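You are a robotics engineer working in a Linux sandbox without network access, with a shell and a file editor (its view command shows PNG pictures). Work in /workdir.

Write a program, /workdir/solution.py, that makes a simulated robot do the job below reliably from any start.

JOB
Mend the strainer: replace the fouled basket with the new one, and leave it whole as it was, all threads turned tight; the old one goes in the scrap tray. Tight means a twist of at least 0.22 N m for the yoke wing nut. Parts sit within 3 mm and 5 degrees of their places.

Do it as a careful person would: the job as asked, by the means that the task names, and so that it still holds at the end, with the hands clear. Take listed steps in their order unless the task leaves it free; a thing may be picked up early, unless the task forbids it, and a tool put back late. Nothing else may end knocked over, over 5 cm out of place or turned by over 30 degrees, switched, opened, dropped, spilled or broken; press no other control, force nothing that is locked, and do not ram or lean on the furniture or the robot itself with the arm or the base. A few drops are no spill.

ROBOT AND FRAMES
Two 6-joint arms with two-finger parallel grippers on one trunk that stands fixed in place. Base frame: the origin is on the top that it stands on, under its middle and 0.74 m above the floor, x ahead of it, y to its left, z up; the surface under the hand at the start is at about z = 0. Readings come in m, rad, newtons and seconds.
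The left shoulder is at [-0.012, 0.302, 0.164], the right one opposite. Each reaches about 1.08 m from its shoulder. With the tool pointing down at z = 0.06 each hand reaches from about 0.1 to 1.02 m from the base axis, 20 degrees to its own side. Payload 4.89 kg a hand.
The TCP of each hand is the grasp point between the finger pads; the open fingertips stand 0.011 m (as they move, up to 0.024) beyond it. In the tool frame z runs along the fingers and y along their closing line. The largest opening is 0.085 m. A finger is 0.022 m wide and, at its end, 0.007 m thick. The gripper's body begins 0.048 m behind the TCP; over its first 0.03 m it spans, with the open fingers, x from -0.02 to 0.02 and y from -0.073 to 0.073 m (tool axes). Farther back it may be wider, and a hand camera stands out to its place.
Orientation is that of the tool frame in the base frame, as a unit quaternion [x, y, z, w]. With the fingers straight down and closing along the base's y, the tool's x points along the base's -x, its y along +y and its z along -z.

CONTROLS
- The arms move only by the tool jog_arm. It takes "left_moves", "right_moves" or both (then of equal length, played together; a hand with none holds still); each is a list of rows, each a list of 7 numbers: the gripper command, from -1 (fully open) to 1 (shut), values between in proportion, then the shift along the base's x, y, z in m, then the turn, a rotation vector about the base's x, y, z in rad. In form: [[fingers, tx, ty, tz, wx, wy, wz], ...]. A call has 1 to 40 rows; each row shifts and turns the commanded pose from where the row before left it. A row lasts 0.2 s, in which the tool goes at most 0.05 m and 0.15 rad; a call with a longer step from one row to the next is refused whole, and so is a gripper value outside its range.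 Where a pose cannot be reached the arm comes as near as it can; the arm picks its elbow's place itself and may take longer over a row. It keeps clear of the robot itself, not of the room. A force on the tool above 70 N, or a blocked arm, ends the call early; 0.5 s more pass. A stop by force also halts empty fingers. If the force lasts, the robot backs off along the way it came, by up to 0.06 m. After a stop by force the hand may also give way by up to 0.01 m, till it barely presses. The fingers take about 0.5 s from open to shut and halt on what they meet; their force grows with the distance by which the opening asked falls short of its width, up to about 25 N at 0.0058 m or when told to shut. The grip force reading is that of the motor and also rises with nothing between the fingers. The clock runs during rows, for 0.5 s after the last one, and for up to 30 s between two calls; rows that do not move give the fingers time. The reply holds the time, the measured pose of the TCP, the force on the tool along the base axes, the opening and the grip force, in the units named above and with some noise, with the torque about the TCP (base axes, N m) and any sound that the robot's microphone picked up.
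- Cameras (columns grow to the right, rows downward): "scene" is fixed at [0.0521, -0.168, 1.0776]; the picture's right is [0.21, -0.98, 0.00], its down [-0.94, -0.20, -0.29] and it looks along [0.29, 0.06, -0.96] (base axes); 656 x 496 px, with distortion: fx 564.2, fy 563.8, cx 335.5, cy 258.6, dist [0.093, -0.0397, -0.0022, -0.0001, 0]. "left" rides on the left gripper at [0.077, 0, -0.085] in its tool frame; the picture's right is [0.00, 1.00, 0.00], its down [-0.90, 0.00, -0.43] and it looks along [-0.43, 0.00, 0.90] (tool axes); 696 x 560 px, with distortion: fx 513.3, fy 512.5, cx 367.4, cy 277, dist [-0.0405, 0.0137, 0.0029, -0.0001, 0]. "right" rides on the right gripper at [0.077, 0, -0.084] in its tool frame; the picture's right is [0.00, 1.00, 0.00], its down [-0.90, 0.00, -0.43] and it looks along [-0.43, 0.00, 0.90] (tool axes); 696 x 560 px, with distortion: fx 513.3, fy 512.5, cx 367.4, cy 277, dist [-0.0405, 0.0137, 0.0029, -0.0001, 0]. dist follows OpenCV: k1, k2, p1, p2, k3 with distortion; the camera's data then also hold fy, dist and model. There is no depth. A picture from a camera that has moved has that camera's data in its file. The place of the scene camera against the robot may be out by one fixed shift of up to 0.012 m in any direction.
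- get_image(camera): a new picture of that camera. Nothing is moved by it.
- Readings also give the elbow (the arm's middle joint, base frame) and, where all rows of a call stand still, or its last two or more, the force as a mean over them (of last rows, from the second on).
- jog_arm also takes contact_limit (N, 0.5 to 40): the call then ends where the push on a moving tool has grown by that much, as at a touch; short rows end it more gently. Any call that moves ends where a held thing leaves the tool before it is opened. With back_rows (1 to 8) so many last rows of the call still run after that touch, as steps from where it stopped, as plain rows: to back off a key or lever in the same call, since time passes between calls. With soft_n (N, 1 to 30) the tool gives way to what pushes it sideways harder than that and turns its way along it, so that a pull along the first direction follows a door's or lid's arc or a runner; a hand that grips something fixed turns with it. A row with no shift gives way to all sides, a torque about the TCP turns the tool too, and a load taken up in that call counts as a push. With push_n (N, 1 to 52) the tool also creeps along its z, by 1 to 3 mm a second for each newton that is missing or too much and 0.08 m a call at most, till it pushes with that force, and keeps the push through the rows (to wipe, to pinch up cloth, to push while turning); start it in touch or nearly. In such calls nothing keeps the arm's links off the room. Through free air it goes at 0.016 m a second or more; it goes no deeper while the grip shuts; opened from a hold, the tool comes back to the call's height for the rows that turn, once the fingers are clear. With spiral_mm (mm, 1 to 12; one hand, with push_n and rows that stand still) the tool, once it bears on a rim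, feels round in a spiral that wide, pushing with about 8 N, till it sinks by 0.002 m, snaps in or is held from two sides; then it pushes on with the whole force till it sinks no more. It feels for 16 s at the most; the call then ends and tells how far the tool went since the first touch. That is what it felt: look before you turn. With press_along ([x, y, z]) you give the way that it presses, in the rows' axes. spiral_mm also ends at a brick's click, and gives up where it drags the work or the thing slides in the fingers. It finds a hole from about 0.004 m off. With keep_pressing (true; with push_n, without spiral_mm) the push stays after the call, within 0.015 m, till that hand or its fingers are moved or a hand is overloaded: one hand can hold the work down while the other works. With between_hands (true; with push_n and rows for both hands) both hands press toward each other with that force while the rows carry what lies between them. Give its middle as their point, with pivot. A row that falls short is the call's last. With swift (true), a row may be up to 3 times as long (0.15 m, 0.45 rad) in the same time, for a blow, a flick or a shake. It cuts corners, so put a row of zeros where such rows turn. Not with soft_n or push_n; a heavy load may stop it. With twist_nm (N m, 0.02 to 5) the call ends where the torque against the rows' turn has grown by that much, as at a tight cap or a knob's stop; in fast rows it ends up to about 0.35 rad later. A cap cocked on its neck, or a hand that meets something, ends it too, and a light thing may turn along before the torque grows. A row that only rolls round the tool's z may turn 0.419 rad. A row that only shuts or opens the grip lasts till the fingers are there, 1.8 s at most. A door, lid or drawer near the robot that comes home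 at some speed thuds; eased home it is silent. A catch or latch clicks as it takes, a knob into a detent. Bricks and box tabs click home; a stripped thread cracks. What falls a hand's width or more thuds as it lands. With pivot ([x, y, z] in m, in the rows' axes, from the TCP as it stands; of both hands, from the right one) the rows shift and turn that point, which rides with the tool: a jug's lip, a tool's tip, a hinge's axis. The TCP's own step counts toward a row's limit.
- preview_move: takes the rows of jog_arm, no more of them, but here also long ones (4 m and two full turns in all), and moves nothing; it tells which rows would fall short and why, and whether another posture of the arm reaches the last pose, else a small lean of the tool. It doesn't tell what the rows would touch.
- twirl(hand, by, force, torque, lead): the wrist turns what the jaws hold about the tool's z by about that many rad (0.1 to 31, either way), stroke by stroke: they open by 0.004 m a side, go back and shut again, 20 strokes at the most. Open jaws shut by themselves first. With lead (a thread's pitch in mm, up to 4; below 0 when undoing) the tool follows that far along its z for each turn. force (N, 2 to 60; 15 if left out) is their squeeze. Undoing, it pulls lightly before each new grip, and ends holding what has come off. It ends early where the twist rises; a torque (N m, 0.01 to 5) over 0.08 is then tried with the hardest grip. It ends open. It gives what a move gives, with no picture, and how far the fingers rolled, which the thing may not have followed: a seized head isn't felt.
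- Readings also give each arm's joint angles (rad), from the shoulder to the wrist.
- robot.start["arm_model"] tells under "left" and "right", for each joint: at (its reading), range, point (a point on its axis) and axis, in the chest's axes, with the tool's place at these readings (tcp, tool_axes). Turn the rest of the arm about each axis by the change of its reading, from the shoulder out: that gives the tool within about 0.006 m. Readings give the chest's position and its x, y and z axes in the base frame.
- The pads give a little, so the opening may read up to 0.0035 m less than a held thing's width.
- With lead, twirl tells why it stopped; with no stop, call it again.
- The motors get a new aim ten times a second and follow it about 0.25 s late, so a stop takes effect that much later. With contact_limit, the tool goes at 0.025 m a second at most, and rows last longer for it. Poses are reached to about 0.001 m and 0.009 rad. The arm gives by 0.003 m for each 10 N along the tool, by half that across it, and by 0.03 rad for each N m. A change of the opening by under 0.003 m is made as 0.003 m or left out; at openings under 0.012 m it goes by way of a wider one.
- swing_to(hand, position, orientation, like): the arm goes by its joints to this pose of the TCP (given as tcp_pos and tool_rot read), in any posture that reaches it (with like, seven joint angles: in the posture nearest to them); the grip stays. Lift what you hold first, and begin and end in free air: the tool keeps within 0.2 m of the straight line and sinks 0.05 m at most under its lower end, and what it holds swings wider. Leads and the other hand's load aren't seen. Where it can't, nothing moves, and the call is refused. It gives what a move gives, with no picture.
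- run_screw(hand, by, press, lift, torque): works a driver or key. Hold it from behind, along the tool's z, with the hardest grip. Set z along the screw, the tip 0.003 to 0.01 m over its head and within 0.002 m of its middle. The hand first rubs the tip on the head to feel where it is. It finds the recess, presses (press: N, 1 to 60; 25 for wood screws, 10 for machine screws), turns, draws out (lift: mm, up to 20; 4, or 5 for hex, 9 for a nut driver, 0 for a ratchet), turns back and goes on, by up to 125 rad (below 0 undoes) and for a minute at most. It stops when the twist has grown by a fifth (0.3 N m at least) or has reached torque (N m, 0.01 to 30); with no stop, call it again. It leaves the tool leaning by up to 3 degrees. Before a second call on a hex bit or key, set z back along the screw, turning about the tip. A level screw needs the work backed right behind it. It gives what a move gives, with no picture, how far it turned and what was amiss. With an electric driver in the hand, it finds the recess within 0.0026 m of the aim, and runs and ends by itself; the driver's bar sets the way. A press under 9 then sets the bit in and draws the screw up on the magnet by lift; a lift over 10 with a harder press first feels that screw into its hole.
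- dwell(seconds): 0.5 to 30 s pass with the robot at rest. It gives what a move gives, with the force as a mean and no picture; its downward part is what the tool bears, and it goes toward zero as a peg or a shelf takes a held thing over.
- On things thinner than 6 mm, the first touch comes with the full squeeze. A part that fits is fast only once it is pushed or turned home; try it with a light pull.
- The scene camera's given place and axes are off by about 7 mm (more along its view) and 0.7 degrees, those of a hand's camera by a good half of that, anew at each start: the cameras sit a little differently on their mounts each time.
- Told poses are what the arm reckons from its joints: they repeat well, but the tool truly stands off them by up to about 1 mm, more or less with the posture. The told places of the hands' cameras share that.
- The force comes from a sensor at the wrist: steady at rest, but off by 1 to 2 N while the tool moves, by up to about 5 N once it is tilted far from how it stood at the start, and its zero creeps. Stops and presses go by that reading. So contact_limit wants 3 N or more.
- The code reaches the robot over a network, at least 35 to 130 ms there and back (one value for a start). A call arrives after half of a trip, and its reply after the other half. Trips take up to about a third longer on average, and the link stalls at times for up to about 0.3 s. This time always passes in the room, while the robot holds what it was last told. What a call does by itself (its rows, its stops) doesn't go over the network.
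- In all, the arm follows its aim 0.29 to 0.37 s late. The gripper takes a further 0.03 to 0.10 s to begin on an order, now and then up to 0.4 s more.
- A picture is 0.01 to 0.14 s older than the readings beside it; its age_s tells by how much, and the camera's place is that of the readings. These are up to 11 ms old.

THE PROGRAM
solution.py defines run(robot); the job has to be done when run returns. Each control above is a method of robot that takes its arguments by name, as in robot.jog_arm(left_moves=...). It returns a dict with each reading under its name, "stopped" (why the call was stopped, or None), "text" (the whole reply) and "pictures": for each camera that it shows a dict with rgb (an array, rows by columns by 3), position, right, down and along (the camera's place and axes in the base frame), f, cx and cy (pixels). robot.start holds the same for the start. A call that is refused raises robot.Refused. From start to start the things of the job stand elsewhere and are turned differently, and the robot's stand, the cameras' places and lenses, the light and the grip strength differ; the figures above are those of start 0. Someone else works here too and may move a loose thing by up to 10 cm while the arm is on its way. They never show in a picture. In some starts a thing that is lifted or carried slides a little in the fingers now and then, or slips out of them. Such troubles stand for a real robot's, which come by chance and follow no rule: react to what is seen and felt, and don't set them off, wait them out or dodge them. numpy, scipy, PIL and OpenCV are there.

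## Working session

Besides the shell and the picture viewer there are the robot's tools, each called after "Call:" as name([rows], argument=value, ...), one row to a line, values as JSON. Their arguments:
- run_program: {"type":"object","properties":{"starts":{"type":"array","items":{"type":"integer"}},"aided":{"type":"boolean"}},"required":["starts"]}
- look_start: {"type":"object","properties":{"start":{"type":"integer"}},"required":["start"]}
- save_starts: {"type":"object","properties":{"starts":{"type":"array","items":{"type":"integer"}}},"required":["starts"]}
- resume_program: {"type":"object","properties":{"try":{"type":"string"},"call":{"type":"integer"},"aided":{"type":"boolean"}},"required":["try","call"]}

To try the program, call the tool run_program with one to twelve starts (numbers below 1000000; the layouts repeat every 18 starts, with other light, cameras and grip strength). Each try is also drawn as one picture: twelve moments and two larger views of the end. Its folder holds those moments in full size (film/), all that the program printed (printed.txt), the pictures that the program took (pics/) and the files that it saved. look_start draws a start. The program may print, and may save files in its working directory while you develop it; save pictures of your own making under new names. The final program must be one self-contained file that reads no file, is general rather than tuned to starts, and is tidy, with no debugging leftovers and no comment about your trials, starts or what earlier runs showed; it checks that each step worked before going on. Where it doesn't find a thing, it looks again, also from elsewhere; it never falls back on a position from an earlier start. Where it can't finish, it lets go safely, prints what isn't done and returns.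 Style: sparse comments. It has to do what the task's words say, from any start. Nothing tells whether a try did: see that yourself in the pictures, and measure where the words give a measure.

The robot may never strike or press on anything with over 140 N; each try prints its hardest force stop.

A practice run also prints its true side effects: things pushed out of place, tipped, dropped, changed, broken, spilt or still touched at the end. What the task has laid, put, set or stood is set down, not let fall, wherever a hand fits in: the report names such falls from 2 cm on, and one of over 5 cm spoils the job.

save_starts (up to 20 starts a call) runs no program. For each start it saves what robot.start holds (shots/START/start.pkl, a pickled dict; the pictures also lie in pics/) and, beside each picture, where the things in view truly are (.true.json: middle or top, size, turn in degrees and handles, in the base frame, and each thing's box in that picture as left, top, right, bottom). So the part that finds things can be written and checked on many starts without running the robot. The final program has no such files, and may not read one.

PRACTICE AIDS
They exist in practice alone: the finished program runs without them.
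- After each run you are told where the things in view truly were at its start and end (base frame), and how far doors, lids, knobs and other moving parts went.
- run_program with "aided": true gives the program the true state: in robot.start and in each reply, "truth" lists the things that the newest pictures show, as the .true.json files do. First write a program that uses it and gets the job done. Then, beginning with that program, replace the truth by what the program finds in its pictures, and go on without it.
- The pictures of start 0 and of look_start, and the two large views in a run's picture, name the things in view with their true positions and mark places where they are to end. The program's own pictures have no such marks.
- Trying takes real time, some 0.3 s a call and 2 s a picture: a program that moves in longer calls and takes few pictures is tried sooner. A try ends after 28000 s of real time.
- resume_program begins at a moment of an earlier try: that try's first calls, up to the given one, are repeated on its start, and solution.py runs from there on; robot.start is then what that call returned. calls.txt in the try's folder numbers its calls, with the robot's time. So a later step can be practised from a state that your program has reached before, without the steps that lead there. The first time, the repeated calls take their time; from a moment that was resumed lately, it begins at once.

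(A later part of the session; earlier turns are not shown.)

```bash
cd /workdir; cat src/b_arm.py src/z_dev.py src/zz_extra.py build.py
```

```text
# ---------------------------------------------------------------- moving

WRIST = 0.242
HAND_BALLS = np.array([(0.08, 0, -0.095, 0.028), (0, 0.05, -0.062, 0.024), (0, -0.05, -0.062, 0.024),
                       (0, 0, -0.082, 0.036), (0, 0, -0.13, 0.045), (0, 0, -0.19, 0.05), (0, 0, -WRIST, 0.06)])


class Trouble(Exception):
    """A step did not work out."""


def pointing(yaw, pitch=0.0):
    return turn(0, 0, yaw) @ turn(0, pitch, 0) @ DOWN


def wrist(p, R):
    return p - WRIST * R[:, 2]


class Arm:
    """One arm. p and R are its measured pose, aim_p and aim_R the commanded one.

    least_swing is the angle of the first joint below which its housing would touch something."""

    def __init__(self, robot, side):
        self.robot, self.side, self.now, self.grip = robot, side, robot.start, -1.0
        self.base = np.array(robot.start['arm_model'][side]['point'][0][:2])
        self.aim_p, self.aim_R = self.p, self.R
        self.least_swing = -PI

    def read(self, name):
        return np.array(self.now[f'{self.side}_{name}'])

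    @property
    def p(self):
        return self.read('tcp_pos')

    @property
    def R(self):
        return Rot.from_quat(self.read('tool_rot')).as_matrix()

    @property
    def width(self):
        return float(self.read('width'))

    def swing(self, centre):
        """The first joint's angle with the wrist's centre at this place."""
        out = centre[..., :2] - self.base
        return heading(out) - np.arcsin(0.1333 / np.maximum(norm(out), 0.1333))

    def wrist_axes(self, centre, along):
        """The axes of the fourth and the fifth joint, for the tool pointing along this line."""
        fourth = turn(0, 0, self.swing(centre))[:, 1]
        return fourth, unit(np.cross(fourth, along))

    def roll(self, p, R):
        """The last joint's angle at this tool pose."""
        return -heading(self.wrist_axes(wrist(p, R), R[:, 2])[1] @ R)

    def balls(self, p, R):
        """Centres and radii of balls that cover the hand behind the fingers, the wrist and the forearm's end."""
        fourth, fifth = self.wrist_axes(wrist(p, R), R[:, 2])
        joint = wrist(p, R) + 0.1 * fifth - np.outer([0, 0.07, 0.14], fourth)
        return np.vstack([HAND_BALLS[:, :3] @ R.T + p, joint]), np.r_[HAND_BALLS[:, 3], 0.06, 0.06, 0.065]

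    def mind(self, points):
        """Sets least_swing for obstacles at these points."""
        out = points[:, :2] - self.base
        half = np.sqrt(np.maximum(0.062 ** 2 - (points[:, 2] - 0.164) ** 2, 0))
        near = (half > 0) & (norm(out) < 0.218)
        angles = heading(out) + np.arcsin(half / np.maximum(norm(out), 0.062)) - PI / 2 + 0.06
        self.least_swing = max(angles[near], default=-PI)

    def swung(self, centre):
        """The place of the wrist's centre, carried round the arm's base as far as least_swing asks."""
        foot = np.r_[self.base, 0]
        return foot + turn(0, 0, max(0.0, self.least_swing - self.swing(centre))) @ (centre - foot)

    def row(self, shift=(0, 0, 0), spin=(0, 0, 0)):
        return [float(x) for x in (self.grip, *shift, *spin)]

    def miss(self, pose):
        return np.hypot(norm(pose[0] - self.p), 0.1 * norm(rotvec(pose[1] @ self.R.T)))

    def send(self, rows, **options):
        """Plays the rows and tells why they were stopped, if they were."""
        for i in range(0, len(rows), 40):
            self.now = self.robot.jog_arm(**{f'{self.side}_moves': rows[i:i + 40]}, **options)
            path = [(self.aim_p, self.aim_R)]
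            for step in np.repeat(rows[i:i + 40], 10, axis=0) / 10:
                path.append((path[-1][0] + step[1:4], turn(step[4:]) @ path[-1][1]))
            self.aim_p, self.aim_R = path[-1]
            stopped = self.now['stopped']
            if stopped:
                self.aim_p, self.aim_R = min(path, key=self.miss) if "row's line" in stopped else (self.p, self.R)
                return stopped
        return None

    def rows(self, poses, step=0.045, angle=0.14):
        rows, p, R = [], self.aim_p, self.aim_R
        for next_p, next_R in poses:
            shift, spin = next_p - p, rotvec(next_R @ R.T)
            count = int(max(norm(shift) / step, norm(spin) / angle)) + 1
            rows += [self.row(shift / count, spin / count)] * count
            p, R = next_p, next_R
        return rows

    def route(self, p, R, height):
        """Poses that take the wrist to a height, round the arm's base and the trunk's pole, and down to the pose."""
        poses = (self.aim_p, self.aim_R), (p, R)
        rises = [UP * max(0.0, height - wrist(*pose)[2]) for pose in poses]
        start, end = (wrist(*pose) + rise for pose, rise in zip(poses, rises))
        path = np.linspace(start, end, 200)
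        for centre, radius in ((self.base, 0.24), (np.zeros(2), 0.21)):
            radius = min(radius, norm(start[:2] - centre), norm(end[:2] - centre))
            out = path[:, :2] - centre
            path[:, :2] = centre + out * np.maximum(1, radius / norm(out))[:, None]
        run = np.r_[0, np.cumsum(norm(np.diff(path, axis=0)) + 1e-9)]
        roll, end_roll = (self.roll(*pose) for pose in poses)
        lean = R[:, 2] - self.aim_R[:, 2]
        angle = np.hypot(self.swing(end) - self.swing(start) - end_roll + roll, norm(lean))
        count = int(max((run[-1] + WRIST * norm(lean)) / 0.043, angle / 0.13)) + 1
        route = [(self.aim_p + rises[0], self.aim_R)] * 2 * bool(rises[0][2] > 0.005)
        for s in np.arange(1, count) / count:
            centre = self.swung(np.array([np.interp(s * run[-1], run, c) for c in path.T]))
            z = unit(self.aim_R[:, 2] + s * lean)
            x = turn(z * (roll + s * (end_roll - roll))) @ self.wrist_axes(centre, z)[1]
            route.append((centre + WRIST * z, np.column_stack([x, np.cross(z, x), z])))
        return route + [(p + rises[1], R)] * 2 * bool(rises[1][2]) + [(p, R)]

    def reaches(self, p, R, back):
        """Whether the arm can come to this pose along the tool's axis, from so far back."""
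        route = self.route(p - back * R[:, 2], R, 0.5)
        rows = self.rows([*route[:-1:2], *((p - s * R[:, 2], R) for s in np.linspace(back, 0, 6))], 1.0, 1.0)
        return 'every row is in reach' in self.robot.preview_move(**{f'{self.side}_moves': rows[:40]})['text']

    def move(self, *poses, step=0.045):
        """Goes through the poses in free air, and keeps the record of the commanded pose true."""
        stopped = self.send(self.rows(poses, step) + [self.row()])
        if stopped:
            raise Trouble(stopped)
        if self.miss((self.aim_p, self.aim_R)) > 0.006:
            self.aim_p, self.aim_R = self.p, self.R
            raise Trouble('the arm fell short')
        self.aim_p = self.aim_p + (self.p - self.aim_p) * [0.15, 0.15, 0.5]
        self.aim_R = turn(rotvec(self.R @ self.aim_R.T) * [0.08, 0.08, 0.5]) @ self.aim_R

    def above(self, z):
        """The commanded pose at another height."""
        return np.r_[self.aim_p[:2], z], self.aim_R

    def feel(self, p, R, limit=4.0):
        """Goes to the pose, or until the tool touches something; tells whether it did."""
        return bool(self.send(self.rows([(p, R)], step=0.004), contact_limit=limit))

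    def feel_to(self, z, limit=4.0):
        return self.feel(*self.above(z), limit)

    def feel_round(self):
        """Presses down in a small spiral, to find the way in."""
        self.send([self.row()] * 2, push_n=6, spiral_mm=3)
        self.aim_p, self.aim_R = self.p - UP * 0.002, self.R

    def open_to(self, width):
        self.grip = float(np.clip(1 - 2 * width / 0.085, -1, 1))
        return self.row()

    def spin(self, angle, rise=0.0, step=0.4):
        count = int(abs(angle) / step) + 1
        return [self.row((0, 0, rise / count), (0, 0, angle / count))] * count


# ================================================================ DEV
import pickle, functools, time, traceback
np.set_printoptions(precision=1, suppress=True, linewidth=200)
_LOG = open('log.txt', 'w', buffering=1)
_J = {}
def L(*a): print(f"[{_J['job'].arm.now['clock']:6.1f} c{_J['calls']}]", *a, file=_LOG)
def _b(b): return f"{b.p*1000} y{np.degrees(b.yaw):.1f} t{np.degrees(b.tilt):.1f} s{b.score:.2f}/{b.seen:.0f}"
def _truth(name, b):
    key = {'wing nut': 'yoke wing nut', 'yoke': 'clamp yoke', 'lid': 'strainer lid', 'pot': 'strainer pot'}.get(name, name)
    T = [t for t in _J.get('truth') or [] if 'centre' in t and (t['name'] == key or (key == 'fouled basket' and 'basket' in t['name'] and 'new' not in t['name']))]
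    if not T: return ''
    t = min(T, key=lambda t: norm(b.middle - t['centre']))
    return f" | err {(b.middle - t['centre'])*1000} a{np.degrees(wrap(b.yaw-np.radians(t['yaw']),PI)):.0f} tilt{t.get('tilt')}"
class _Robot:
    def __init__(s, r): s.r = r; s.start = r.start; s.Refused = r.Refused
    def jog_arm(s, **k):
        _J['calls'] += 1
        _J['jog'] = _J['calls']; o = s.r.jog_arm(**k); rows = k.get('right_moves')
        if not rows: print('   left', o['left_tcp_pos'], o['left_joint angles'], o['left_elbow'], o['stopped'], [x[:160] for x in o['text'].split('\n') if x and not x.startswith(('left','right','chest','clock','stopped'))], file=_LOG)
        else:
            d = np.sum(rows, 0)
            print(f"   {_J['calls']} t{o['clock']:.1f} n{len(rows)} g{rows[-1][0]:.1f} d{d[1:4]*1000} w{d[4:]*57.3} {[(a,b) for a,b in k.items() if 'moves' not in a] or ''} -> p{np.array(o['right_tcp_pos'])*1000} F{np.array(o.get('right_mean force',o['right_contact_force']))} M{o['right_moment'][2]:.2f} w{o['right_width']*1000:.1f} j {o['right_joint angles'][0]:.2f} {o['right_joint angles'][6]:.2f}", (o['stopped'] or '')[:90], [x[:160] for x in o['text'].split('\n') if x and not x.startswith(('left','right','chest','clock','stopped'))] or '', file=_LOG)
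        return o
    def preview_move(s, **k):
        _J['calls'] += 1
        o = s.r.preview_move(**k)
        if 'every row' not in o['text']: L('preview', o['text'][:130].replace('\n', ' '))
        return o
    def get_image(s, **k):
        _J['calls'] += 1
        o = s.r.get_image(**k); _J['truth'] = o.get('truth'); _J['pic'] = o['pictures'][k['camera']]
        return o
def _wrap(name, after=None):
    f = getattr(Job, name)
    @functools.wraps(f)
    def g(self, *a, **k):
        if not after: L('>>', name, *[getattr(x, 'name', '') for x in a if isinstance(x, Part)])
        try: r = f(self, *a, **k)
        except Trouble as e:
            L('!!', name, e); raise
        if after: after(self, r, *a)
        return r
    setattr(Job, name, g)
def _looked(job, v):
    _J['n'] += 1; a = job.arm
    pickle.dump(dict(pic=_J['pic'], pos=a.p, quat=a.read('tool_rot'), width=a.width, truth=_J['truth'], error=job.camera.error, bias=job.camera.bias, table=job.camera.table), open(f"v{_J['n']:03d}.pkl", 'wb'))
    L('look', _J['n'])
_wrap('look', _looked)
_wrap('see_pot', lambda j, r, v: L('  pot', _b(j.pot), _truth('pot', j.pot), 'studs', [(f"{(s.p-j.pot.world([x*MM,0,0]))[:2]*1000}", round(float(s.score), 2)) for s, x in zip(j.studs, (58, -58))]))
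_wrap('see', lambda j, r, v, part, *a: L('  see', part.name, r, _b(part.body), _truth(part.name, part.body)))
_wrap('see_held', lambda j, r, v: L('  held', _b(j.held.body), 'rel', j.in_hand[0]*1000, np.degrees(rotvec(j.in_hand[1] @ DOWN)), _truth(j.held.name, j.held.body)))
_wrap('calibrate', lambda j, r, s: L('  camera', j.camera.error*1000, j.camera.bias*1000, *['\n      ' + _b(p.body) + _truth(p.name, p.body) for p in j.parts if p.body]))
_wrap('choose_place', lambda j, r, *a: L('  place', _b(r), 'room', j.room(r.middle), 'lean', round(np.degrees(np.arccos(-j.holding_at(r)[1][2, 2]))), 'least', round(j.arm.least_swing, 2)))
_wrap('map_table', lambda j, r, *a: L('  clutter', [(b.corners.min(0)*1000, b.corners.max(0)*1000) for b in j.clutter]))
_wrap('see_tray', lambda j, r, v: L('  tray', r, _b(j.tray), _truth('scrap tray', j.tray)))
_wrap('choose_grasp', lambda j, r, p, c: L('  grasp', tuple(p.grip), r[0]*1000, 'z', r[1][:, 2]*10, 'x', r[1][:, 0]*10, 'least', round(j.arm.least_swing, 2)))
_wrap('hunt', lambda j, r, v, p, a: len(a) > 1 and L('  hunt', [(f'{b.middle*1000}', round(np.degrees(b.tilt)), round(float(b.score), 2)) for b in r[:3]]))
_wrap('inspect', lambda j, r, p, *a: L('  inspect', _b(r), _truth(p.name, r)))
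_wrap('settle', lambda j, r, p, *a: L('  SETTLE', p.name, 'seated' * bool(p.seated), _b(p.body), _truth(p.name, p.body)))
for _n in 'survey find seize lift set_down fit unscrew screw_down tighten leave let_go recover'.split(): _wrap(_n)
_attempt = Job.attempt
def _att(self, action, *parts):
    _J['step'] += 1
    L('== step', _J['step'], action.__name__, *[p.name for p in parts])
    if _J['step'] < FIRST: return True
    if _J['step'] > LAST: return False
    d = dict(self.__dict__); d.pop('robot'); d.pop('arm')
    def enc(o):
        if isinstance(o, Body): return ('B', [k for k, v in globals().items() if v is o.shape and k.isupper()][0], o.p, o.R, o.play)
        return o
    pickle.dump(dict(calls=_J['jog'], grip=self.arm.grip, aim=(self.arm.aim_p, self.arm.aim_R), bias=self.camera.bias, pot=enc(self.pot), tray=enc(self.tray), bare=self.bare, clutter=[b.shape.corners/MM for b in self.clutter], error=self.camera.error, table=self.camera.table, parts=[(enc(p.body), p.seated) for p in self.parts]), open(f"state{_J['step']:02d}.pk", 'wb'))
    return _attempt(self, action, *parts)
Job.attempt = _att
def run(robot):
    _J.update(calls=0, n=0, step=0)
    job = _J['job'] = Job(_Robot(robot))
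    try:
        if STATE:
            import base64, zlib
            s = pickle.loads(zlib.decompress(base64.b64decode(STATE)))
            dec = lambda o: o and Body(globals()[o[1]], *o[2:])
            job.pot = dec(s['pot']); job.tray = dec(s['tray']); job.bare = s['bare']; job.clutter = [Body(Shape(hidden=[c]), np.zeros(3)) for c in s['clutter']]; job.camera.error = s['error']; job.camera.table = s['table']; job.arm.grip = s['grip']; job.arm.aim_p, job.arm.aim_R = s['aim']; job.camera.bias = s['bias']; _J['calls'] = _J['jog'] = s['calls']
            job.place_pot(job.pot)
            for p, (b, seated) in zip(job.parts, s['parts']): p.body, p.seated = dec(b), seated
            Job.clear_start = lambda self: None
        job.run()
    except Exception:
        traceback.print_exc(file=_LOG); raise
    L('end cpu', round(time.process_time()))

_rng = np.random.default_rng()
_send = Arm.send
DROPS = 2
def _dropsend(self, rows, **o):
    job = _J['job']; part = job.held
    if 'plan' not in _J: _J['plan'] = [int(x) for x in _rng.choice(STEPS, DROPS, replace=False)]; L('PLAN', _J['plan'])
    if part and _J['step'] in _J['plan'] and self is job.arm and not o and job.held_squarely():
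        if 'budget' not in _J: _J['budget'] = _rng.uniform(0.02, 0.42)
        for k, row in enumerate(rows):
            _J['budget'] -= norm(np.array(row[1:4]))
            if _J['budget'] < 0:
                del _J['budget']; _J['plan'].remove(_J['step'])
                self.grip = 1 - 2 * (part.grip.width + 0.012) / 0.085
                tail = (rows[k + 1:] + [self.row()] * 3)[:3]
                _send(self, rows[:k + 1] + [[self.grip, *r[1:]] for r in tail])
                L('DROP', part.name, self.p * 1000, 'from pot', norm((self.p - job.pot.p)[:2]))
                _send(self, [self.open_to(0.085)] * 8)
                return 'dropped'
    return _send(self, rows, **o)
Arm.send = _dropsend
STEPS = [2, 3, 4, 5, 6, 7, 8, 9, 10, 11]
import sys, base64, zlib, pickle
# build.py final | build.py dev [LAST] [statefile]
src = ''.join(open(f'/workdir/src/{n}.py').read() for n in ('a_vision', 'b_arm', 'c_job'))
if sys.argv[1] == 'dev':
    last = int(sys.argv[2]) if len(sys.argv) > 2 else 99
    first, state = 0, ''
    if len(sys.argv) > 3:
        raw = open(sys.argv[3], 'rb').read(); first = int(sys.argv[3][-5:-3]); state = base64.b64encode(zlib.compress(raw)).decode()
        print('resume at call', pickle.loads(raw)['calls'])
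    src += open('/workdir/src/z_dev.py').read() + f'\nFIRST, LAST, STATE = {first}, {last}, {state!r}\n'
    import os
    if os.path.exists('/workdir/src/zz_extra.py'): src += open('/workdir/src/zz_extra.py').read()
open('/workdir/solution.py', 'w').write(src)
compile(src, 'solution.py', 'exec')
```

```bash
cd /workdir; cat src/a_vision.py
```

```text
"""Mends the strainer: opens it, swaps the basket, closes it and tightens both wing nuts.

The right hand does the work. Every part is located by fitting its shape to the hand camera's pictures.
"""
from collections import namedtuple
from functools import cache, cached_property
from itertools import product

import cv2
import numpy as np
from scipy.spatial import ConvexHull
from scipy.spatial.transform import Rotation as Rot

MM = 0.001
PI = np.pi
UP = np.array([0.0, 0.0, 1.0])
DOWN = np.diag([-1.0, 1.0, -1.0])
TABLE, STEEL, BRONZE, BRASS, RED, GRIME = range(6)


def turn(*vector):
    return Rot.from_rotvec(np.ravel(vector)).as_matrix()


def rotvec(matrix):
    return Rot.from_matrix(matrix).as_rotvec()


def wrap(angle, period=2 * PI):
    return (angle + period / 2) % period - period / 2


def heading(vector):
    return np.arctan2(vector[..., 1], vector[..., 0])


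def norm(vector):
    return np.linalg.norm(vector, axis=-1)


def unit(vector):
    return vector / norm(vector)


def spread(weights, count):
    """Indices drawn evenly in proportion to the weights."""
    total = np.cumsum(weights)
    return np.searchsorted(total, (np.arange(count) + 0.5) / count * total[-1])


# ---------------------------------------------------------------- shapes (mm)

def lathe(*profile, x=0.0, sides=48):
    a = np.arange(sides) * 2 * PI / sides
    return np.vstack([np.c_[x + r * np.cos(a), r * np.sin(a), np.full(sides, z)] for r, z in profile])


def box(xs, ys, zs):
    return np.array([(x, y, z) for x in xs for y in ys for z in zs], float)


class Shape:
    """Convex solids, as (colour, corners), with points sampled on their edges and faces.

    rings are further edges (x, radius, z, facing up or down); hidden solids only block the view."""

    def __init__(self, solids=(), rings=(), hidden=(), step=2.0):
        self.solids = solids
        edges, planes, skin, colours = [], [], [np.zeros((0, 3))], []
        rng = np.random.default_rng(0)
        for i, (colour, corners) in enumerate([*solids, *((None, h) for h in hidden)]):
            hull = ConvexHull(corners)
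            planes.append(np.unique(hull.equations.round(5), axis=0) * [1, 1, 1, MM])
            normals = hull.equations[:, :3]
            for face, corner in np.argwhere(hull.neighbors > np.arange(len(normals))[:, None]):
                pair = normals[[face, hull.neighbors[face, corner]]]
                if i < len(solids) and pair[0] @ pair[1] < 0.9999:
                    edges.append([*corners[np.delete(hull.simplices[face], corner)], *pair])
            if colour is not None:
                faces = corners[hull.simplices]
                area = norm(np.cross(faces[:, 1] - faces[:, 0], faces[:, 2] - faces[:, 0]))
                faces = faces[spread(area, int(hull.area / (3 * step) ** 2) + 1)]
                skin.append((faces * rng.dirichlet([1, 1, 1], len(faces))[..., None]).sum(1))
                colours += [colour] * len(faces)
        for x, radius, z, facing in rings:
            ring = lathe((radius, z), x=x)
            edges += [[a, b, facing * UP, facing * UP] for a, b in zip(ring, np.roll(ring, 1, 0))]
        self.corners = np.vstack([*(corners for _, corners in solids), *hidden]) * MM
        self.middle = (self.corners.min(0) + self.corners.max(0)) / 2
        self.planes = np.vstack(planes)
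        self.first_plane = np.cumsum([0] + [len(p) for p in planes[:-1]])
        self.skin, self.colours = np.vstack(skin) * MM, np.array(colours, int)
        a, b, n1, n2 = np.reshape(edges, (-1, 4, 3)).transpose(1, 0, 2)
        length = norm(b - a)
        count = np.maximum(1, np.round(length / step)).astype(int)
        edge = np.repeat(np.arange(len(a)), count)
        along = (np.arange(len(edge)) - (np.cumsum(count) - count)[edge] + 0.5) / count[edge]
        self.points = (a[edge] + (b - a)[edge] * along[:, None]) * MM
        self.strokes = ((b - a) / count[:, None])[edge] * MM
        self.faces = np.stack([n1[edge], n2[edge]])
        bend = (n1 * n2).sum(1)
        self.sharp = ((bend < 0.9) | (bend > 0.9999))[edge]

    def blocks(self, eye, points):
        """Which rays from the eye to the points pass through the shape, in its own frame."""
        start = self.planes[:, :3] @ eye + self.planes[:, 3] + 0.15 * MM
        slope = (points - eye) @ self.planes[:, :3].T + 1e-12
        t = -start / slope
        enter = np.maximum.reduceat(np.where(slope < 0, t, 0), self.first_plane, axis=1)
        leave = np.minimum.reduceat(np.where(slope > 0, t, 1), self.first_plane, axis=1)
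        return (enter < np.minimum(leave, 1)).any(1)


class Body:
    """A shape at a pose. play: how far a fit may shift (m) and turn (rad) it along the axes."""

    def __init__(self, shape, p, R=np.eye(3), play=np.zeros(6), axes=np.eye(3)):
        self.shape, self.p, self.R = shape, np.array(p, float), np.array(R)
        self.play, self.axes = np.array(play, float), axes
        self.score = self.seen = 0.0

    @property
    def yaw(self):
        return heading(self.R[:, 0])

    @property
    def middle(self):
        return self.world(self.shape.middle)

    @property
    def tilt(self):
        return np.arccos(np.clip(self.R[2, 2], -1, 1))

    @property
    def corners(self):
        return self.world(self.shape.corners)

    @property
    def bottom(self):
        return self.corners[:, 2].min()

    def world(self, points):
        return np.asarray(points) @ self.R.T + self.p

    def local(self, points):
        return (np.asarray(points) - self.p) @ self.R

    def moved(self, shift=0.0, spin=np.eye(3)):
        """A copy, turned about its middle and shifted."""
        R = spin @ self.R
        return Body(self.shape, self.middle + shift - R @ self.shape.middle, R, self.play, self.axes)

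    def resting(self, spot):
        """A copy that rests on a spot."""
        return self.moved(spot - np.r_[self.middle[:2], self.bottom])

    def gaps(self, points):
        """How far each point is from the body, at least."""
        heights = self.local(points) @ self.shape.planes[:, :3].T + self.shape.planes[:, 3]
        return np.maximum.reduceat(heights, self.shape.first_plane, axis=-1).min(-1)


STUD_X, STUD_TOP = 58, 188
WING = np.array([(x, y, z) for y in (-2.3, 2.3)
                 for x, z in ((7, 1.5), (19.3, 10.4), (20.8, 19), (18.1, 23), (12.5, 23), (7, 12))])
NUT = Shape([(BRASS, lathe((9, 0), (9, 11.7))), (BRASS, WING), (BRASS, WING * [-1, 1, 1])],
            [(0, 4.4, 11.7, 1), (0, 4.4, 0, -1)], step=1.0)
YOKE = Shape([(STEEL, box((-72, 72), (-11, 11), (0, 11.8)))],
             [(x, 5.1, z, facing) for x in (-STUD_X, STUD_X) for z, facing in ((11.8, 1), (0, -1))], step=1.5)
LID = Shape([(BRONZE, lathe((44, 6), (44, 12.5))), (BRONZE, lathe((24, 35), (24, 38.5), (22.6, 40)))],
            hidden=[lathe((22, 12), (22, 35), sides=16), lathe((30.5, 0), (30.5, 6), sides=16)])
TAB = box((-13, 13), (-3.6, 3.6), (90, 120.7))
BASKET = Shape([(STEEL, lathe((28.3, 0), (28.3, 85))), (STEEL, lathe((28.8, 85), (28.8, 90))), (STEEL, TAB),
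                (None, box((-26, 26), (-4, 4), (88, 90)))], [(0, 26, 90, 1)])
FOULED = Shape([(colour and GRIME, corners) for colour, corners in BASKET.solids], [(0, 26, 90, 1)])
STUD = Shape([(None, lathe((4, 159), (4, STUD_TOP - 1), (3.1, STUD_TOP), sides=24))], step=1.0)
POT = Shape([(None, box((-100, 100), (-65, 65), (0, 12))), (BRONZE, lathe((50, 12), (50, 20.5))),
             (BRONZE, lathe((44.2, 113.5), (44.2, 124.6)))]
            + [(None, corners + [x, 0, 0]) for x in (-STUD_X, STUD_X)
               for corners in (STUD.solids[0][1], lathe((7, 110), (7, 159), sides=24))],
            [(0, 32, 124.6, 1)],
            [lathe((37, 20), (37, 114), sides=16), box((-85, 85), (-13, 13), (45, 110))], step=3.0)
BORE = Shape(hidden=[box((32, 44), (-12, 12), (20, 124.6)) @ turn(0, 0, a) for a in np.arange(12) * PI / 6])
TRAY = Shape([(RED, box((-85, 85), (-75, 75), (0, 30)))], step=4.0)
TRAY_WALLS = Shape(hidden=[corners * side for side in ([1, 1, 1], [-1, -1, 1]) for corners in (
    box((80, 85), (-75, 75), (0, 30)), box((-85, 85), (70, 75), (0, 30)))])
STRAINER = Shape([*POT.solids, *((colour, corners + [x, 0, z]) for shape, x, z in (
    (LID, 0, 119), (YOKE, 0, 159), (NUT, STUD_X, 171), (NUT, -STUD_X, 171)) for colour, corners in shape.solids)],
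    hidden=[lathe((37, 20), (37, 114), sides=16)], step=3.0)


def fingertip(width):
    """How far the fingers reach beyond the TCP at this opening."""
    return np.interp(width, [0.020, 0.042, 0.060, 0.085], [0.0245, 0.0227, 0.0195, 0.011])


@cache
def fingers(width):
    y, tip = width / 2 / MM, fingertip(width) / MM
    finger = [box((-11.5, 11.5), (y - 0.3, y + 8.5), (tip - 39, tip + 0.5)),
              np.vstack([box((-10, 10), (y + 7, y + 13), [tip - 5]),
                         box((-16, 16), (y + 5, y + 22), (tip - 38, tip - 60))]),
              np.vstack([box((-21, 21), (y + 4, y + 22), [tip - 42]),
                         box((-21, 21), (y / 2 + 4, y / 2 + 55), [-65])])]
    return Shape([(None, corners * [1, side, 1]) for corners in finger for side in (1, -1)], step=8.0)


# ---------------------------------------------------------------- seeing

class Camera:
    """What is learnt about the hand camera: the error of its told place, and the table's colour in it.

    error rides with the camera; bias is fixed in the base frame."""

    def __init__(self):
        self.error, self.bias = np.zeros(6), np.zeros(3)
        self.table = None


class View:
    def __init__(self, picture, camera, hand):
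        self.camera, self.hand, self.rgb = camera, hand, picture['rgb']
        self.told_p = np.array(picture['position'])
        self.told_R = turn(rotvec(np.column_stack([picture[axis] for axis in ('right', 'down', 'along')])))
        self.focal = np.array([picture['f'], picture.get('fy', picture['f'])])
        self.centre = np.array([picture['cx'], picture['cy']])
        self.dist = np.array(picture.get('dist', np.zeros(5)), float)
        self.size = np.array(self.rgb.shape[1::-1])
        r, g, b = cv2.split(self.rgb.astype(np.float32) * np.float32(120 / max(np.median(self.rgb), 20)))
        layers = [cv2.GaussianBlur(c, (0, 0), blur) for c, blur in (((r + g + b) / 3, 0.7), (r - b, 1), (r - g, 1))]
        self.gradient = [cv2.merge([cv2.Scharr(c, cv2.CV_32F, dx, 1 - dx, scale=1 / 32) for c in layers])
                         for dx in (1, 0)]
        r, g, b = cv2.split(np.log(cv2.GaussianBlur(self.rgb.astype(np.float32), (0, 0), 1.5) + 6))
        self.chroma = np.dstack([r - b, r - g])

    @property
    def p(self):
        return self.told_p - self.camera.bias + self.told_R @ self.camera.error[:3]

    @property
    def R(self):
        return self.told_R @ turn(self.camera.error[3:])

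    @cached_property
    def colours(self):
        """One mask for each of the named colours, judged against the table's."""
        warm, red = np.moveaxis(self.chroma - self.camera.table, 2, 0)
        return np.stack([(abs(warm) < 0.13) & (abs(red) < 0.06),
                         (warm < -0.09) & (warm > -0.55),
                         (warm > 0.25) & (red > 0.28 * warm) & (red < 0.65 * warm),
                         (warm > 0.3) & (red < 0.4 * warm),
                         (red > 0.35) & (red > 0.8 * warm),
                         (warm > -0.3) & (red < 0.4) & (self.rgb.mean(2) < 0.65 * np.median(self.rgb))])

    @cached_property
    def clutter(self):
        """Where the picture does not look like bare table."""
        edge = np.hypot(*(gradient[..., 0] for gradient in self.gradient)) > 8
        return cv2.blur((edge | ~self.colours[TABLE]).astype(np.float32), (13, 13)) > 0.35

    @cached_property
    def lines(self):
        """For eight directions, whether an edge with that normal runs near each pixel."""
        maps = []
        for a in np.arange(8) * PI / 8:
            strength, aligned = across(*self.gradient, np.float32(np.cos(a)), np.float32(np.sin(a)))
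            maps.append(cv2.dilate(clearness(strength, aligned), np.ones((5, 5))))
        return np.stack([cv2.blur(maps[i] * (1 - 0.6 * maps[i - 4]), (5, 5)) for i in range(8)])

    def project(self, points):
        c = (points - self.p) @ self.R
        x, y = np.moveaxis(np.clip(c[..., :2] / np.maximum(c[..., 2:], 0.01), -1.2, 1.2), -1, 0)
        k1, k2, p1, p2, k3 = self.dist
        r2 = x * x + y * y
        radial = 1 + r2 * (k1 + r2 * (k2 + r2 * k3))
        return self.centre + self.focal * np.stack([x * radial + 2 * p1 * x * y + p2 * (r2 + 2 * x * x),
                                                    y * radial + 2 * p2 * x * y + p1 * (r2 + 2 * y * y)], -1)

    def inside(self, pixels):
        return ((pixels > 4) & (pixels < self.size - 5)).all(-1)

    def sample(self, maps, layers, pixels, outside=0.0):
        x, y = np.moveaxis(np.clip(pixels + 0.5, 0, self.size - 1).astype(int), -1, 0)
        return np.where(self.inside(pixels), maps[layers, y, x], outside)

    def visible(self, points, bodies):
        """Indices of the points that none of the bodies hides."""
        index = np.arange(len(points))
        for body in bodies:
            index = index[~body.shape.blocks(body.local(self.p), body.local(points[index]))]
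        return index

    def edges(self, body, others):
        """The body's unhidden edge points: own coordinates, pixel, normal in the picture, length in pixels."""
        shape = body.shape
        front = ((body.local(self.p) - shape.points) * shape.faces).sum(2) > 0
        index = np.flatnonzero((front[0] != front[1]) | (shape.sharp & front[0]))
        index = index[self.visible(body.world(shape.points[index]), {body, *others})]
        points = shape.points[index]
        pixels = self.project(body.world(points))
        stroke = self.project(body.world(points + shape.strokes[index])) - pixels
        length = norm(stroke) + 1e-9
        return points, pixels, stroke[:, ::-1] * [1, -1] / length[:, None], length

    def match(self, pixels, normals, reach):
        """Offset along each normal to the picture's edges near it, and how sure that is."""
        t = np.arange(-int(2.5 * reach + 2), int(2.5 * reach + 2) + 1)
        at = (pixels[:, None] + normals[:, None] * t[:, None]).astype(np.float32)
        strength, aligned = across(*(cv2.remap(g, at, None, cv2.INTER_CUBIC) for g in self.gradient),
                                   normals[:, :1, None], normals[:, 1:, None])
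        left, mid, right = strength[:, :-2], strength[:, 1:-1], strength[:, 2:]
        peak = (mid > left) & (mid >= right)
        offset = t[1:-1] + 0.5 * peak * (left - right) / np.minimum(left - 2 * mid + right, -1e-6)
        weight = peak * clearness(mid, aligned[:, 1:-1]) * np.exp(-0.5 * (offset / reach) ** 2)
        return (weight * offset).sum(1) / (weight.sum(1) + 1e-6), weight.max(1)

    def likeness(self, body, shifts):
        """A rough measure of how well the body's edges fit at each of these shifts."""
        points, _, normals, length = self.edges(body, [])
        bins = np.round(heading(normals) * 8 / PI).astype(int) % 8
        return self.sample(self.lines, bins, self.project(body.world(points) + shifts[:, None]), 0.15) @ length

    def tint(self, body, others=()):
        """The share of the body's visible surface that has the right colour."""
        points = body.world(body.shape.skin)
        index = self.visible(points, {body, self.hand, *others})
        pixels = self.project(points[index])
        return self.sample(self.colours, body.shape.colours[index], pixels).sum() / (self.inside(pixels).sum() + 2)


def across(gx, gy, nx, ny):
    """The colour gradient along a normal, and the share of the whole gradient that this is."""
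    square = ((gx * nx + gy * ny) ** 2).sum(-1)
    return np.sqrt(square), square / ((gx * gx + gy * gy).sum(-1) + 1e-6)


def clearness(strength, aligned):
    return strength ** 2 / (strength ** 2 + 16) * aligned ** 4


def refine(views, bodies, others=(), reach=5.0, camera_play=np.zeros(6)):
    """Fits the bodies, and with camera_play the camera's error, to the edges in the views."""
    camera = views[0].camera
    play = np.concatenate([*(body.play for body in bodies), camera_play])
    free = np.flatnonzero(play)
    moved = np.zeros(len(play))
    for width in [*np.geomspace(reach, 1, 7), 1, 1]:
        H, g = np.zeros((len(play), len(play))), np.zeros(len(play))
        for i, body in enumerate(bodies):
            found = body.seen = 0.0
            for view in views:
                edges = view.edges(body, [view.hand, *bodies, *others])
                points, pixels, normals, length = (e[view.inside(edges[1])] for e in edges)
                if len(points) < 3:
                    continue
                offset, sure = view.match(pixels, normals, width)
                c = (body.world(points) - view.p) @ view.R
                pull = normals * view.focal / c[:, 2:]
                pull = np.c_[pull, -(pull * c[:, :2]).sum(1) / c[:, 2]]
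                own = pull @ view.R.T @ body.axes
                J = np.zeros((len(points), len(play)))
                J[:, 6 * i:6 * i + 6] = np.c_[own, np.cross((body.world(points) - body.middle) @ body.axes, own)]
                J[:, -6:] = -np.c_[pull, np.cross(c, pull)]
                weight = sure * length / (10 * width ** 2)
                H += J.T @ (J * weight[:, None])
                g += J.T @ (weight * offset)
                found, body.seen = found + sure @ length, body.seen + length.sum()
            body.score = found / (body.seen + 40)
        step = np.zeros(len(play))
        step[free] = np.linalg.solve(H[np.ix_(free, free)] + np.diag(play[free] ** -2),
                                     g[free] - moved[free] / play[free] ** 2)
        moved += step
        camera.error = camera.error + step[-6:]
        for body, change in zip(bodies, step.reshape(-1, 6)):
            better = body.moved(body.axes @ change[:3], turn(body.axes @ change[3:]))
            body.p, body.R = better.p, better.R


def fitted(views, guess, others, reach=4):
    """The guess fitted to the views, with a score that also asks for the right colour."""
    body = guess.moved()
    refine(views, [body], others, reach)
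    body.score *= min(1.0, max(view.tint(body, others) for view in views) / 0.7)
    return body


def search(view, guess, radius, sweep, axis=UP, others=()):
    """The body's best fit within a radius of the guess, across the axis, and turned by up to sweep about it."""
    shape = guess.shape
    pixel = max(view.p[2] - guess.middle[2], 0.08) / view.focal[0]
    plane = np.linalg.svd([axis])[2][1:]
    ticks = np.arange(-int(radius / pixel / 4), int(radius / pixel / 4) + 1) * 4 * pixel
    grid = np.stack(np.meshgrid(ticks, ticks), -1).reshape(-1, 2)
    if radius > 0.03:
        mask = cv2.dilate(view.colours[np.unique(shape.colours)].any(0).astype(np.uint8), np.ones((13, 13)))
        grid = grid[view.sample(mask[None], 0, view.project(guess.middle + grid @ plane)) > 0]
        grid = grid[view.visible(guess.middle + grid @ plane, [view.hand, *others])]
    arm = norm((guess.corners - guess.middle) @ plane.T).max()
    spins = np.linspace(-sweep, sweep, int(2 * sweep * arm / pixel / 7) + 1)
    tiles = np.round(grid / 0.06)
    hits = []
    for tile in np.unique(tiles, axis=0):
        shifts = grid[(tiles == tile).all(1)]
        centre = shifts.mean(0)
        for group in np.array_split(spins, int(sweep / 0.15) + 1):
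            if not len(group):
                continue
            body = guess.moved(centre @ plane, turn(axis * group.mean()))
            points, _, normals, length = view.edges(body, others)
            skin = view.visible(body.world(shape.skin), [body, *others])
            if len(points) < 10 or len(skin) < 3:
                continue
            edge, skin = spread(length, 90), skin[spread(np.ones(len(skin)), 30)]
            points = np.vstack([points[edge], shape.skin[skin]])
            strokes = np.c_[-normals[edge, 1], normals[edge, 0]]
            for spin in group:
                body = guess.moved(centre @ plane, turn(axis * spin))
                at, *nudged = view.project(body.world(points) + np.vstack([np.zeros(3), plane * MM])[:, None])
                pixels = at + np.tensordot(shifts - centre, (nudged - at) / MM, 1)
                roll = (spin - group.mean()) * (axis @ view.R[:, 2])
                bins = np.round((heading(strokes) + PI / 2 + roll) * 8 / PI).astype(int) % 8
                score = (view.sample(view.lines, bins, pixels[:, :90], 0.15).mean(1)
                         * view.sample(view.colours, shape.colours[skin], pixels[:, 90:], 0.4).mean(1))
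                hits.append((score.max(), *shifts[score.argmax()], spin))
    hits = np.array(sorted(hits, reverse=True)).reshape(-1, 4)
    fits = []
    while len(hits) and len(fits) < 4:
        fits.append(fitted([view], guess.moved(hits[0, 1:3] @ plane, turn(axis * hits[0, 3])), others))
        hits = hits[norm((hits[:, 1:] - hits[0, 1:]) * [1, 1, arm]) > 16 * pixel]
    return max(fits, key=merit, default=guess.moved())


def pinpoint(views, guess, others):
    """A fit from the first view, slid along that view's ray to agree with the rest; tilted if that is clearly better."""
    shifts = np.outer(np.arange(-0.04, 0.05, 1.5 * MM), unit(views[0].p - guess.middle))
    level = fitted(views, guess.moved(shifts[sum(view.likeness(guess, shifts) for view in views[1:]).argmax()]), others)
    free = Body(level.shape, level.p, level.R, (0.005, 0.005, 0.005, 0.2, 0.2, 0.2))
    free = fitted(views, fitted(views, free, others, 6), others, 3)
    return free if free.score > 1.12 * level.score else level


def merit(body):
    return body.score * body.seen ** 0.25
```

```bash
cd /workdir/runs; for s in 92 97 105; do echo "=== $s"; grep -n "PLAN\|DROP\|SETTLE\|!! \|preview\|== step" 025_start$s/log.txt | cut -c1-190 | awk '{k=$0; sub(/^[0-9]+:\[[^]]*\]/,"",k); if (k!=p) print; p=k}' | head -40; done
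```

```text
=== 92
1:[   0.0 c0] PLAN [4, 2]
4:[   7.3 c2] == step 1 survey
29:[  40.6 c18] == step 2 remove wing nut
75:[ 142.9 c56] DROP wing nut [419.9 140.1 235.1] from pot 0.38831609417976604
104:[ 214.4 c77]   SETTLE wing nut  [515.4  -3.3   0. ] y-139.8 t0.0 s0.00/0  | err [ 1.4 -0.3 -0.5] a0 tilt0
105:[ 214.4 c77] == step 3 remove wing nut
163:[ 325.1 c122] == step 4 remove yoke
181:[ 343.0 c133] DROP yoke [208.3  24.1 243.3] from pot 0.2400158450527074
207:[ 425.4 c152]   SETTLE yoke  [ 414.3 -267.6    1.8] y90.7 t8.4 s0.00/0  | err [ 222.1 -210.6   -3.3] a-60 tilt90
212:[ 436.8 c154] !! choose_grasp the yoke is out of reach
213:[ 436.8 c154] !! seize the yoke is out of reach
230:[ 486.9 c165]   SETTLE yoke  [ 415.2 -268.1    6.1] y89.7 t9.3 s0.00/0  | err [ 223.1 -210.7    0.9] a-61 tilt90
235:[ 499.2 c167] !! choose_grasp the yoke is out of reach
236:[ 499.2 c167] !! seize the yoke is out of reach
260:[ 580.5 c184]   SETTLE yoke  [195.7 -51.7  11. ] y-29.0 t90.0 s0.00/0  | err [-0.2  0.1 -0. ] a-0 tilt90
269:[ 594.8 c189] !! seize the yoke has moved
301:[ 700.5 c213]   SETTLE yoke  [195.9 -51.7  11. ] y-29.0 t90.0 s0.00/0  | err [ 0.   0.2 -0. ] a-0 tilt90
310:[ 715.7 c218] !! seize the yoke has moved
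335:[ 798.0 c236]   SETTLE yoke  [ 413.1 -185.4    2.5] y-89.3 t11.4 s0.00/0  | err [ 221.2 -128.3   -2.7] a-60 tilt90
340:[ 810.5 c238] !! choose_grasp the yoke is out of reach
341:[ 810.5 c238] !! seize the yoke is out of reach
365:[ 890.8 c255]   SETTLE yoke  [195.7 -51.7  11. ] y-29.0 t90.0 s0.00/0  | err [-0.1  0.2 -0. ] a-0 tilt90
374:[ 905.4 c260] !! seize the yoke has moved
399:[ 987.1 c278]   SETTLE yoke  [195.7 -51.6  11. ] y-29.1 t90.0 s0.00/0  | err [-0.1  0.2 -0. ] a-0 tilt90
408:[1000.5 c283] !! seize the yoke has moved
426:[1053.3 c295]   SETTLE yoke  [ 414.8 -255.5    5.6] y-88.4 t9.3 s0.00/0  | err [ 222.7 -198.8    0.5] a-59 tilt90
431:[1064.6 c297] !! choose_grasp the yoke is out of reach
432:[1064.6 c297] !! seize the yoke is out of reach
449:[1115.5 c308]   SETTLE yoke  [195.9 -51.8  11. ] y-29.0 t90.0 s0.00/0  | err [ 0.1  0.  -0. ] a-0 tilt90
458:[1130.8 c313] !! seize the yoke has moved
=== 97
1:[   0.0 c0] PLAN [4, 8]
4:[   7.2 c2] == step 1 survey
31:[  68.3 c20] == step 2 remove wing nut
89:[ 184.9 c65] == step 3 remove wing nut
147:[ 296.3 c110] == step 4 remove yoke
165:[ 315.4 c121] DROP yoke [ 334.6 -515.   244.1] from pot 0.43821513320389666
184:[ 371.1 c134]   SETTLE yoke  [ 371.1 -214.     1.8] y-96.6 t8.7 s0.00/0  | err [ 68.  251.9  -3.3] a85 tilt90
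189:[ 383.3 c136] !! choose_grasp the yoke is out of reach
190:[ 383.3 c136] !! seize the yoke is out of reach
207:[ 434.7 c147]   SETTLE yoke  [ 369.8 -226.5    1.5] y-96.6 t6.8 s0.00/0  | err [ 66.5 239.5  -3.7] a85 tilt90
212:[ 446.6 c149] !! choose_grasp the yoke is out of reach
213:[ 446.6 c149] !! seize the yoke is out of reach
230:[ 498.1 c160]   SETTLE yoke  [ 373.4 -195.     1.8] y-96.7 t7.4 s0.00/0  | err [ 70.2 270.9  -3.4] a85 tilt90
235:[ 509.9 c162] !! choose_grasp the yoke is out of reach
236:[ 509.9 c162] !! seize the yoke is out of reach
253:[ 561.3 c173]   SETTLE yoke  [ 369.7 -226.6    1.8] y83.4 t8.4 s0.00/0  | err [ 66.6 239.3  -3.4] a85 tilt90
258:[ 572.8 c175] !! choose_grasp the yoke is out of reach
259:[ 572.8 c175] !! seize the yoke is out of reach
276:[ 622.9 c186]   SETTLE yoke  [ 371.2 -213.7    1.8] y83.4 t8.1 s0.00/0  | err [ 68.  252.3  -3.4] a85 tilt90
281:[ 634.2 c188] !! choose_grasp the yoke is out of reach
282:[ 634.2 c188] !! seize the yoke is out of reach
299:[ 682.3 c199]   SETTLE yoke  [ 373.4 -195.1    1.8] y-96.6 t7.8 s0.00/0  | err [ 70.2 270.8  -3.3] a85 tilt90
304:[ 693.7 c201] !! choose_grasp the yoke is out of reach
305:[ 693.7 c201] !! seize the yoke is out of reach
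322:[ 745.0 c212]   SETTLE yoke  [ 372.2 -206.5    1.8] y-96.6 t8.6 s0.00/0  | err [ 69.1 259.4  -3.4] a85 tilt90
327:[ 756.5 c214] !! choose_grasp the yoke is out of reach
328:[ 756.5 c214] !! seize the yoke is out of reach
345:[ 807.8 c225]   SETTLE yoke  [ 372.  -206.4    1.8] y-96.7 t8.7 s0.00/0  | err [ 68.9 259.5  -3.4] a85 tilt90
350:[ 820.3 c227] !! choose_grasp the yoke is out of reach
351:[ 820.3 c227] !! seize the yoke is out of reach
368:[ 871.8 c238]   SETTLE yoke  [ 371.3 -213.8    1.6] y-96.7 t7.1 s0.00/0  | err [ 68.  252.1  -3.6] a85 tilt90
373:[ 883.0 c240] !! choose_grasp the yoke is out of reach
374:[ 883.0 c240] !! seize the yoke is out of reach
=== 105
1:[   0.0 c0] PLAN [9, 8]
4:[   6.7 c2] == step 1 survey
29:[  45.2 c18] == step 2 remove wing nut
88:[ 161.3 c64] == step 3 remove wing nut
146:[ 269.7 c109] == step 4 remove yoke
177:[ 297.2 c128] == step 5 remove lid
208:[ 328.5 c147] == step 6 scrap fouled basket
240:[ 363.8 c166] == step 7 install new basket
270:[ 403.4 c185] == step 8 install lid
279:[ 413.2 c190] !! seize the lid has moved
307:[ 500.3 c210]   SETTLE lid  [ 324.3 -624.     0.3] y-175.8 t0.6 s0.00/0  | err [0.1 1.1 0.3] a40 tilt0
326:[ 530.3 c223] DROP lid [ 298.8 -427.8  251.3] from pot 0.3732341402899715
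328:[ 532.9 c224] !! fit dropped
355:[ 615.1 c243]   SETTLE lid  [ 292.3 -510.3    6.7] y-74.0 t12.7 s0.00/0  | err [-0.4  0.2  0.2] a-24 tilt12
360:[ 628.8 c246] preview right hand would fall short: row 8, 9, 10, 11, 12, 13 (row 8: the arm would meet the robot's body; short by 0.04 m and 0.0 rad; no
388:[ 661.0 c265] == step 9 install yoke
407:[ 679.4 c278] DROP yoke [ 315.9 -480.2  243.4] from pot 0.4271698372853693
409:[ 682.1 c279] !! fit dropped
427:[ 735.0 c291]   SETTLE yoke  [310.6 -19.5   0. ] y92.9 t0.0 s0.00/0  | err [ -5.4 460.5  -0.1] a-52 tilt0
432:[ 745.2 c293] !! choose_grasp the yoke is out of reach
433:[ 745.2 c293] !! seize the yoke is out of reach
457:[ 826.0 c310]   SETTLE yoke  [314.4 -38.5  11.3] y-87.2 t88.3 s0.00/0  | err [ -7.5 441.2   5.5] a-52 tilt0
462:[ 837.0 c312] !! choose_grasp the yoke is out of reach
463:[ 837.0 c312] !! seize the yoke is out of reach
528:[1078.5 c363]   SETTLE yoke  [295.   30.9  34.2] y93.0 t90.0 s0.40/3260  | err [-15.1 511.2  28.2] a-52 tilt0
533:[1088.2 c365] !! choose_grasp the yoke is out of reach
534:[1088.2 c365] !! seize the yoke is out of reach
599:[1330.0 c416]   SETTLE yoke  [ 316.2 -192.1   28.6] y-87.1 t90.0 s0.45/3222  | err [ -5.7 287.6  22.6] a-52 tilt0
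604:[1341.1 c418] !! choose_grasp the yoke is out of reach
605:[1341.1 c418] !! seize the yoke is out of reach
629:[1417.4 c435]   SETTLE yoke  [300.1  17.9  11. ] y92.7 t90.0 s0.00/0  | err [-10.  498.2   5. ] a-52 tilt0
634:[1427.8 c437] !! choose_grasp the yoke is out of reach
635:[1427.8 c437] !! seize the yoke is out of reach
652:[1476.7 c448]   SETTLE yoke  [310.5  27.2   2.7] y-87.1 t13.6 s0.00/0  | err [ -6.9 507.1   2.4] a-52 tilt0
657:[1486.8 c450] !! choose_grasp the yoke is out of reach
658:[1486.8 c450] !! seize the yoke is out of reach
682:[1565.8 c467]   SETTLE yoke  [311.9   6.2  11.3] y92.8 t85.2 s0.00/0  | err [ -9.9 485.9   5.7] a-52 tilt0
687:[1575.9 c469] !! choose_grasp the yoke is out of reach
688:[1575.9 c469] !! seize the yoke is out of reach
753:[1818.4 c520]   SETTLE yoke  [312.2 -66.5   0. ] y-87.1 t0.0 s0.00/0  | err [ -3.8 413.5  -0.1] a-52 tilt0
```

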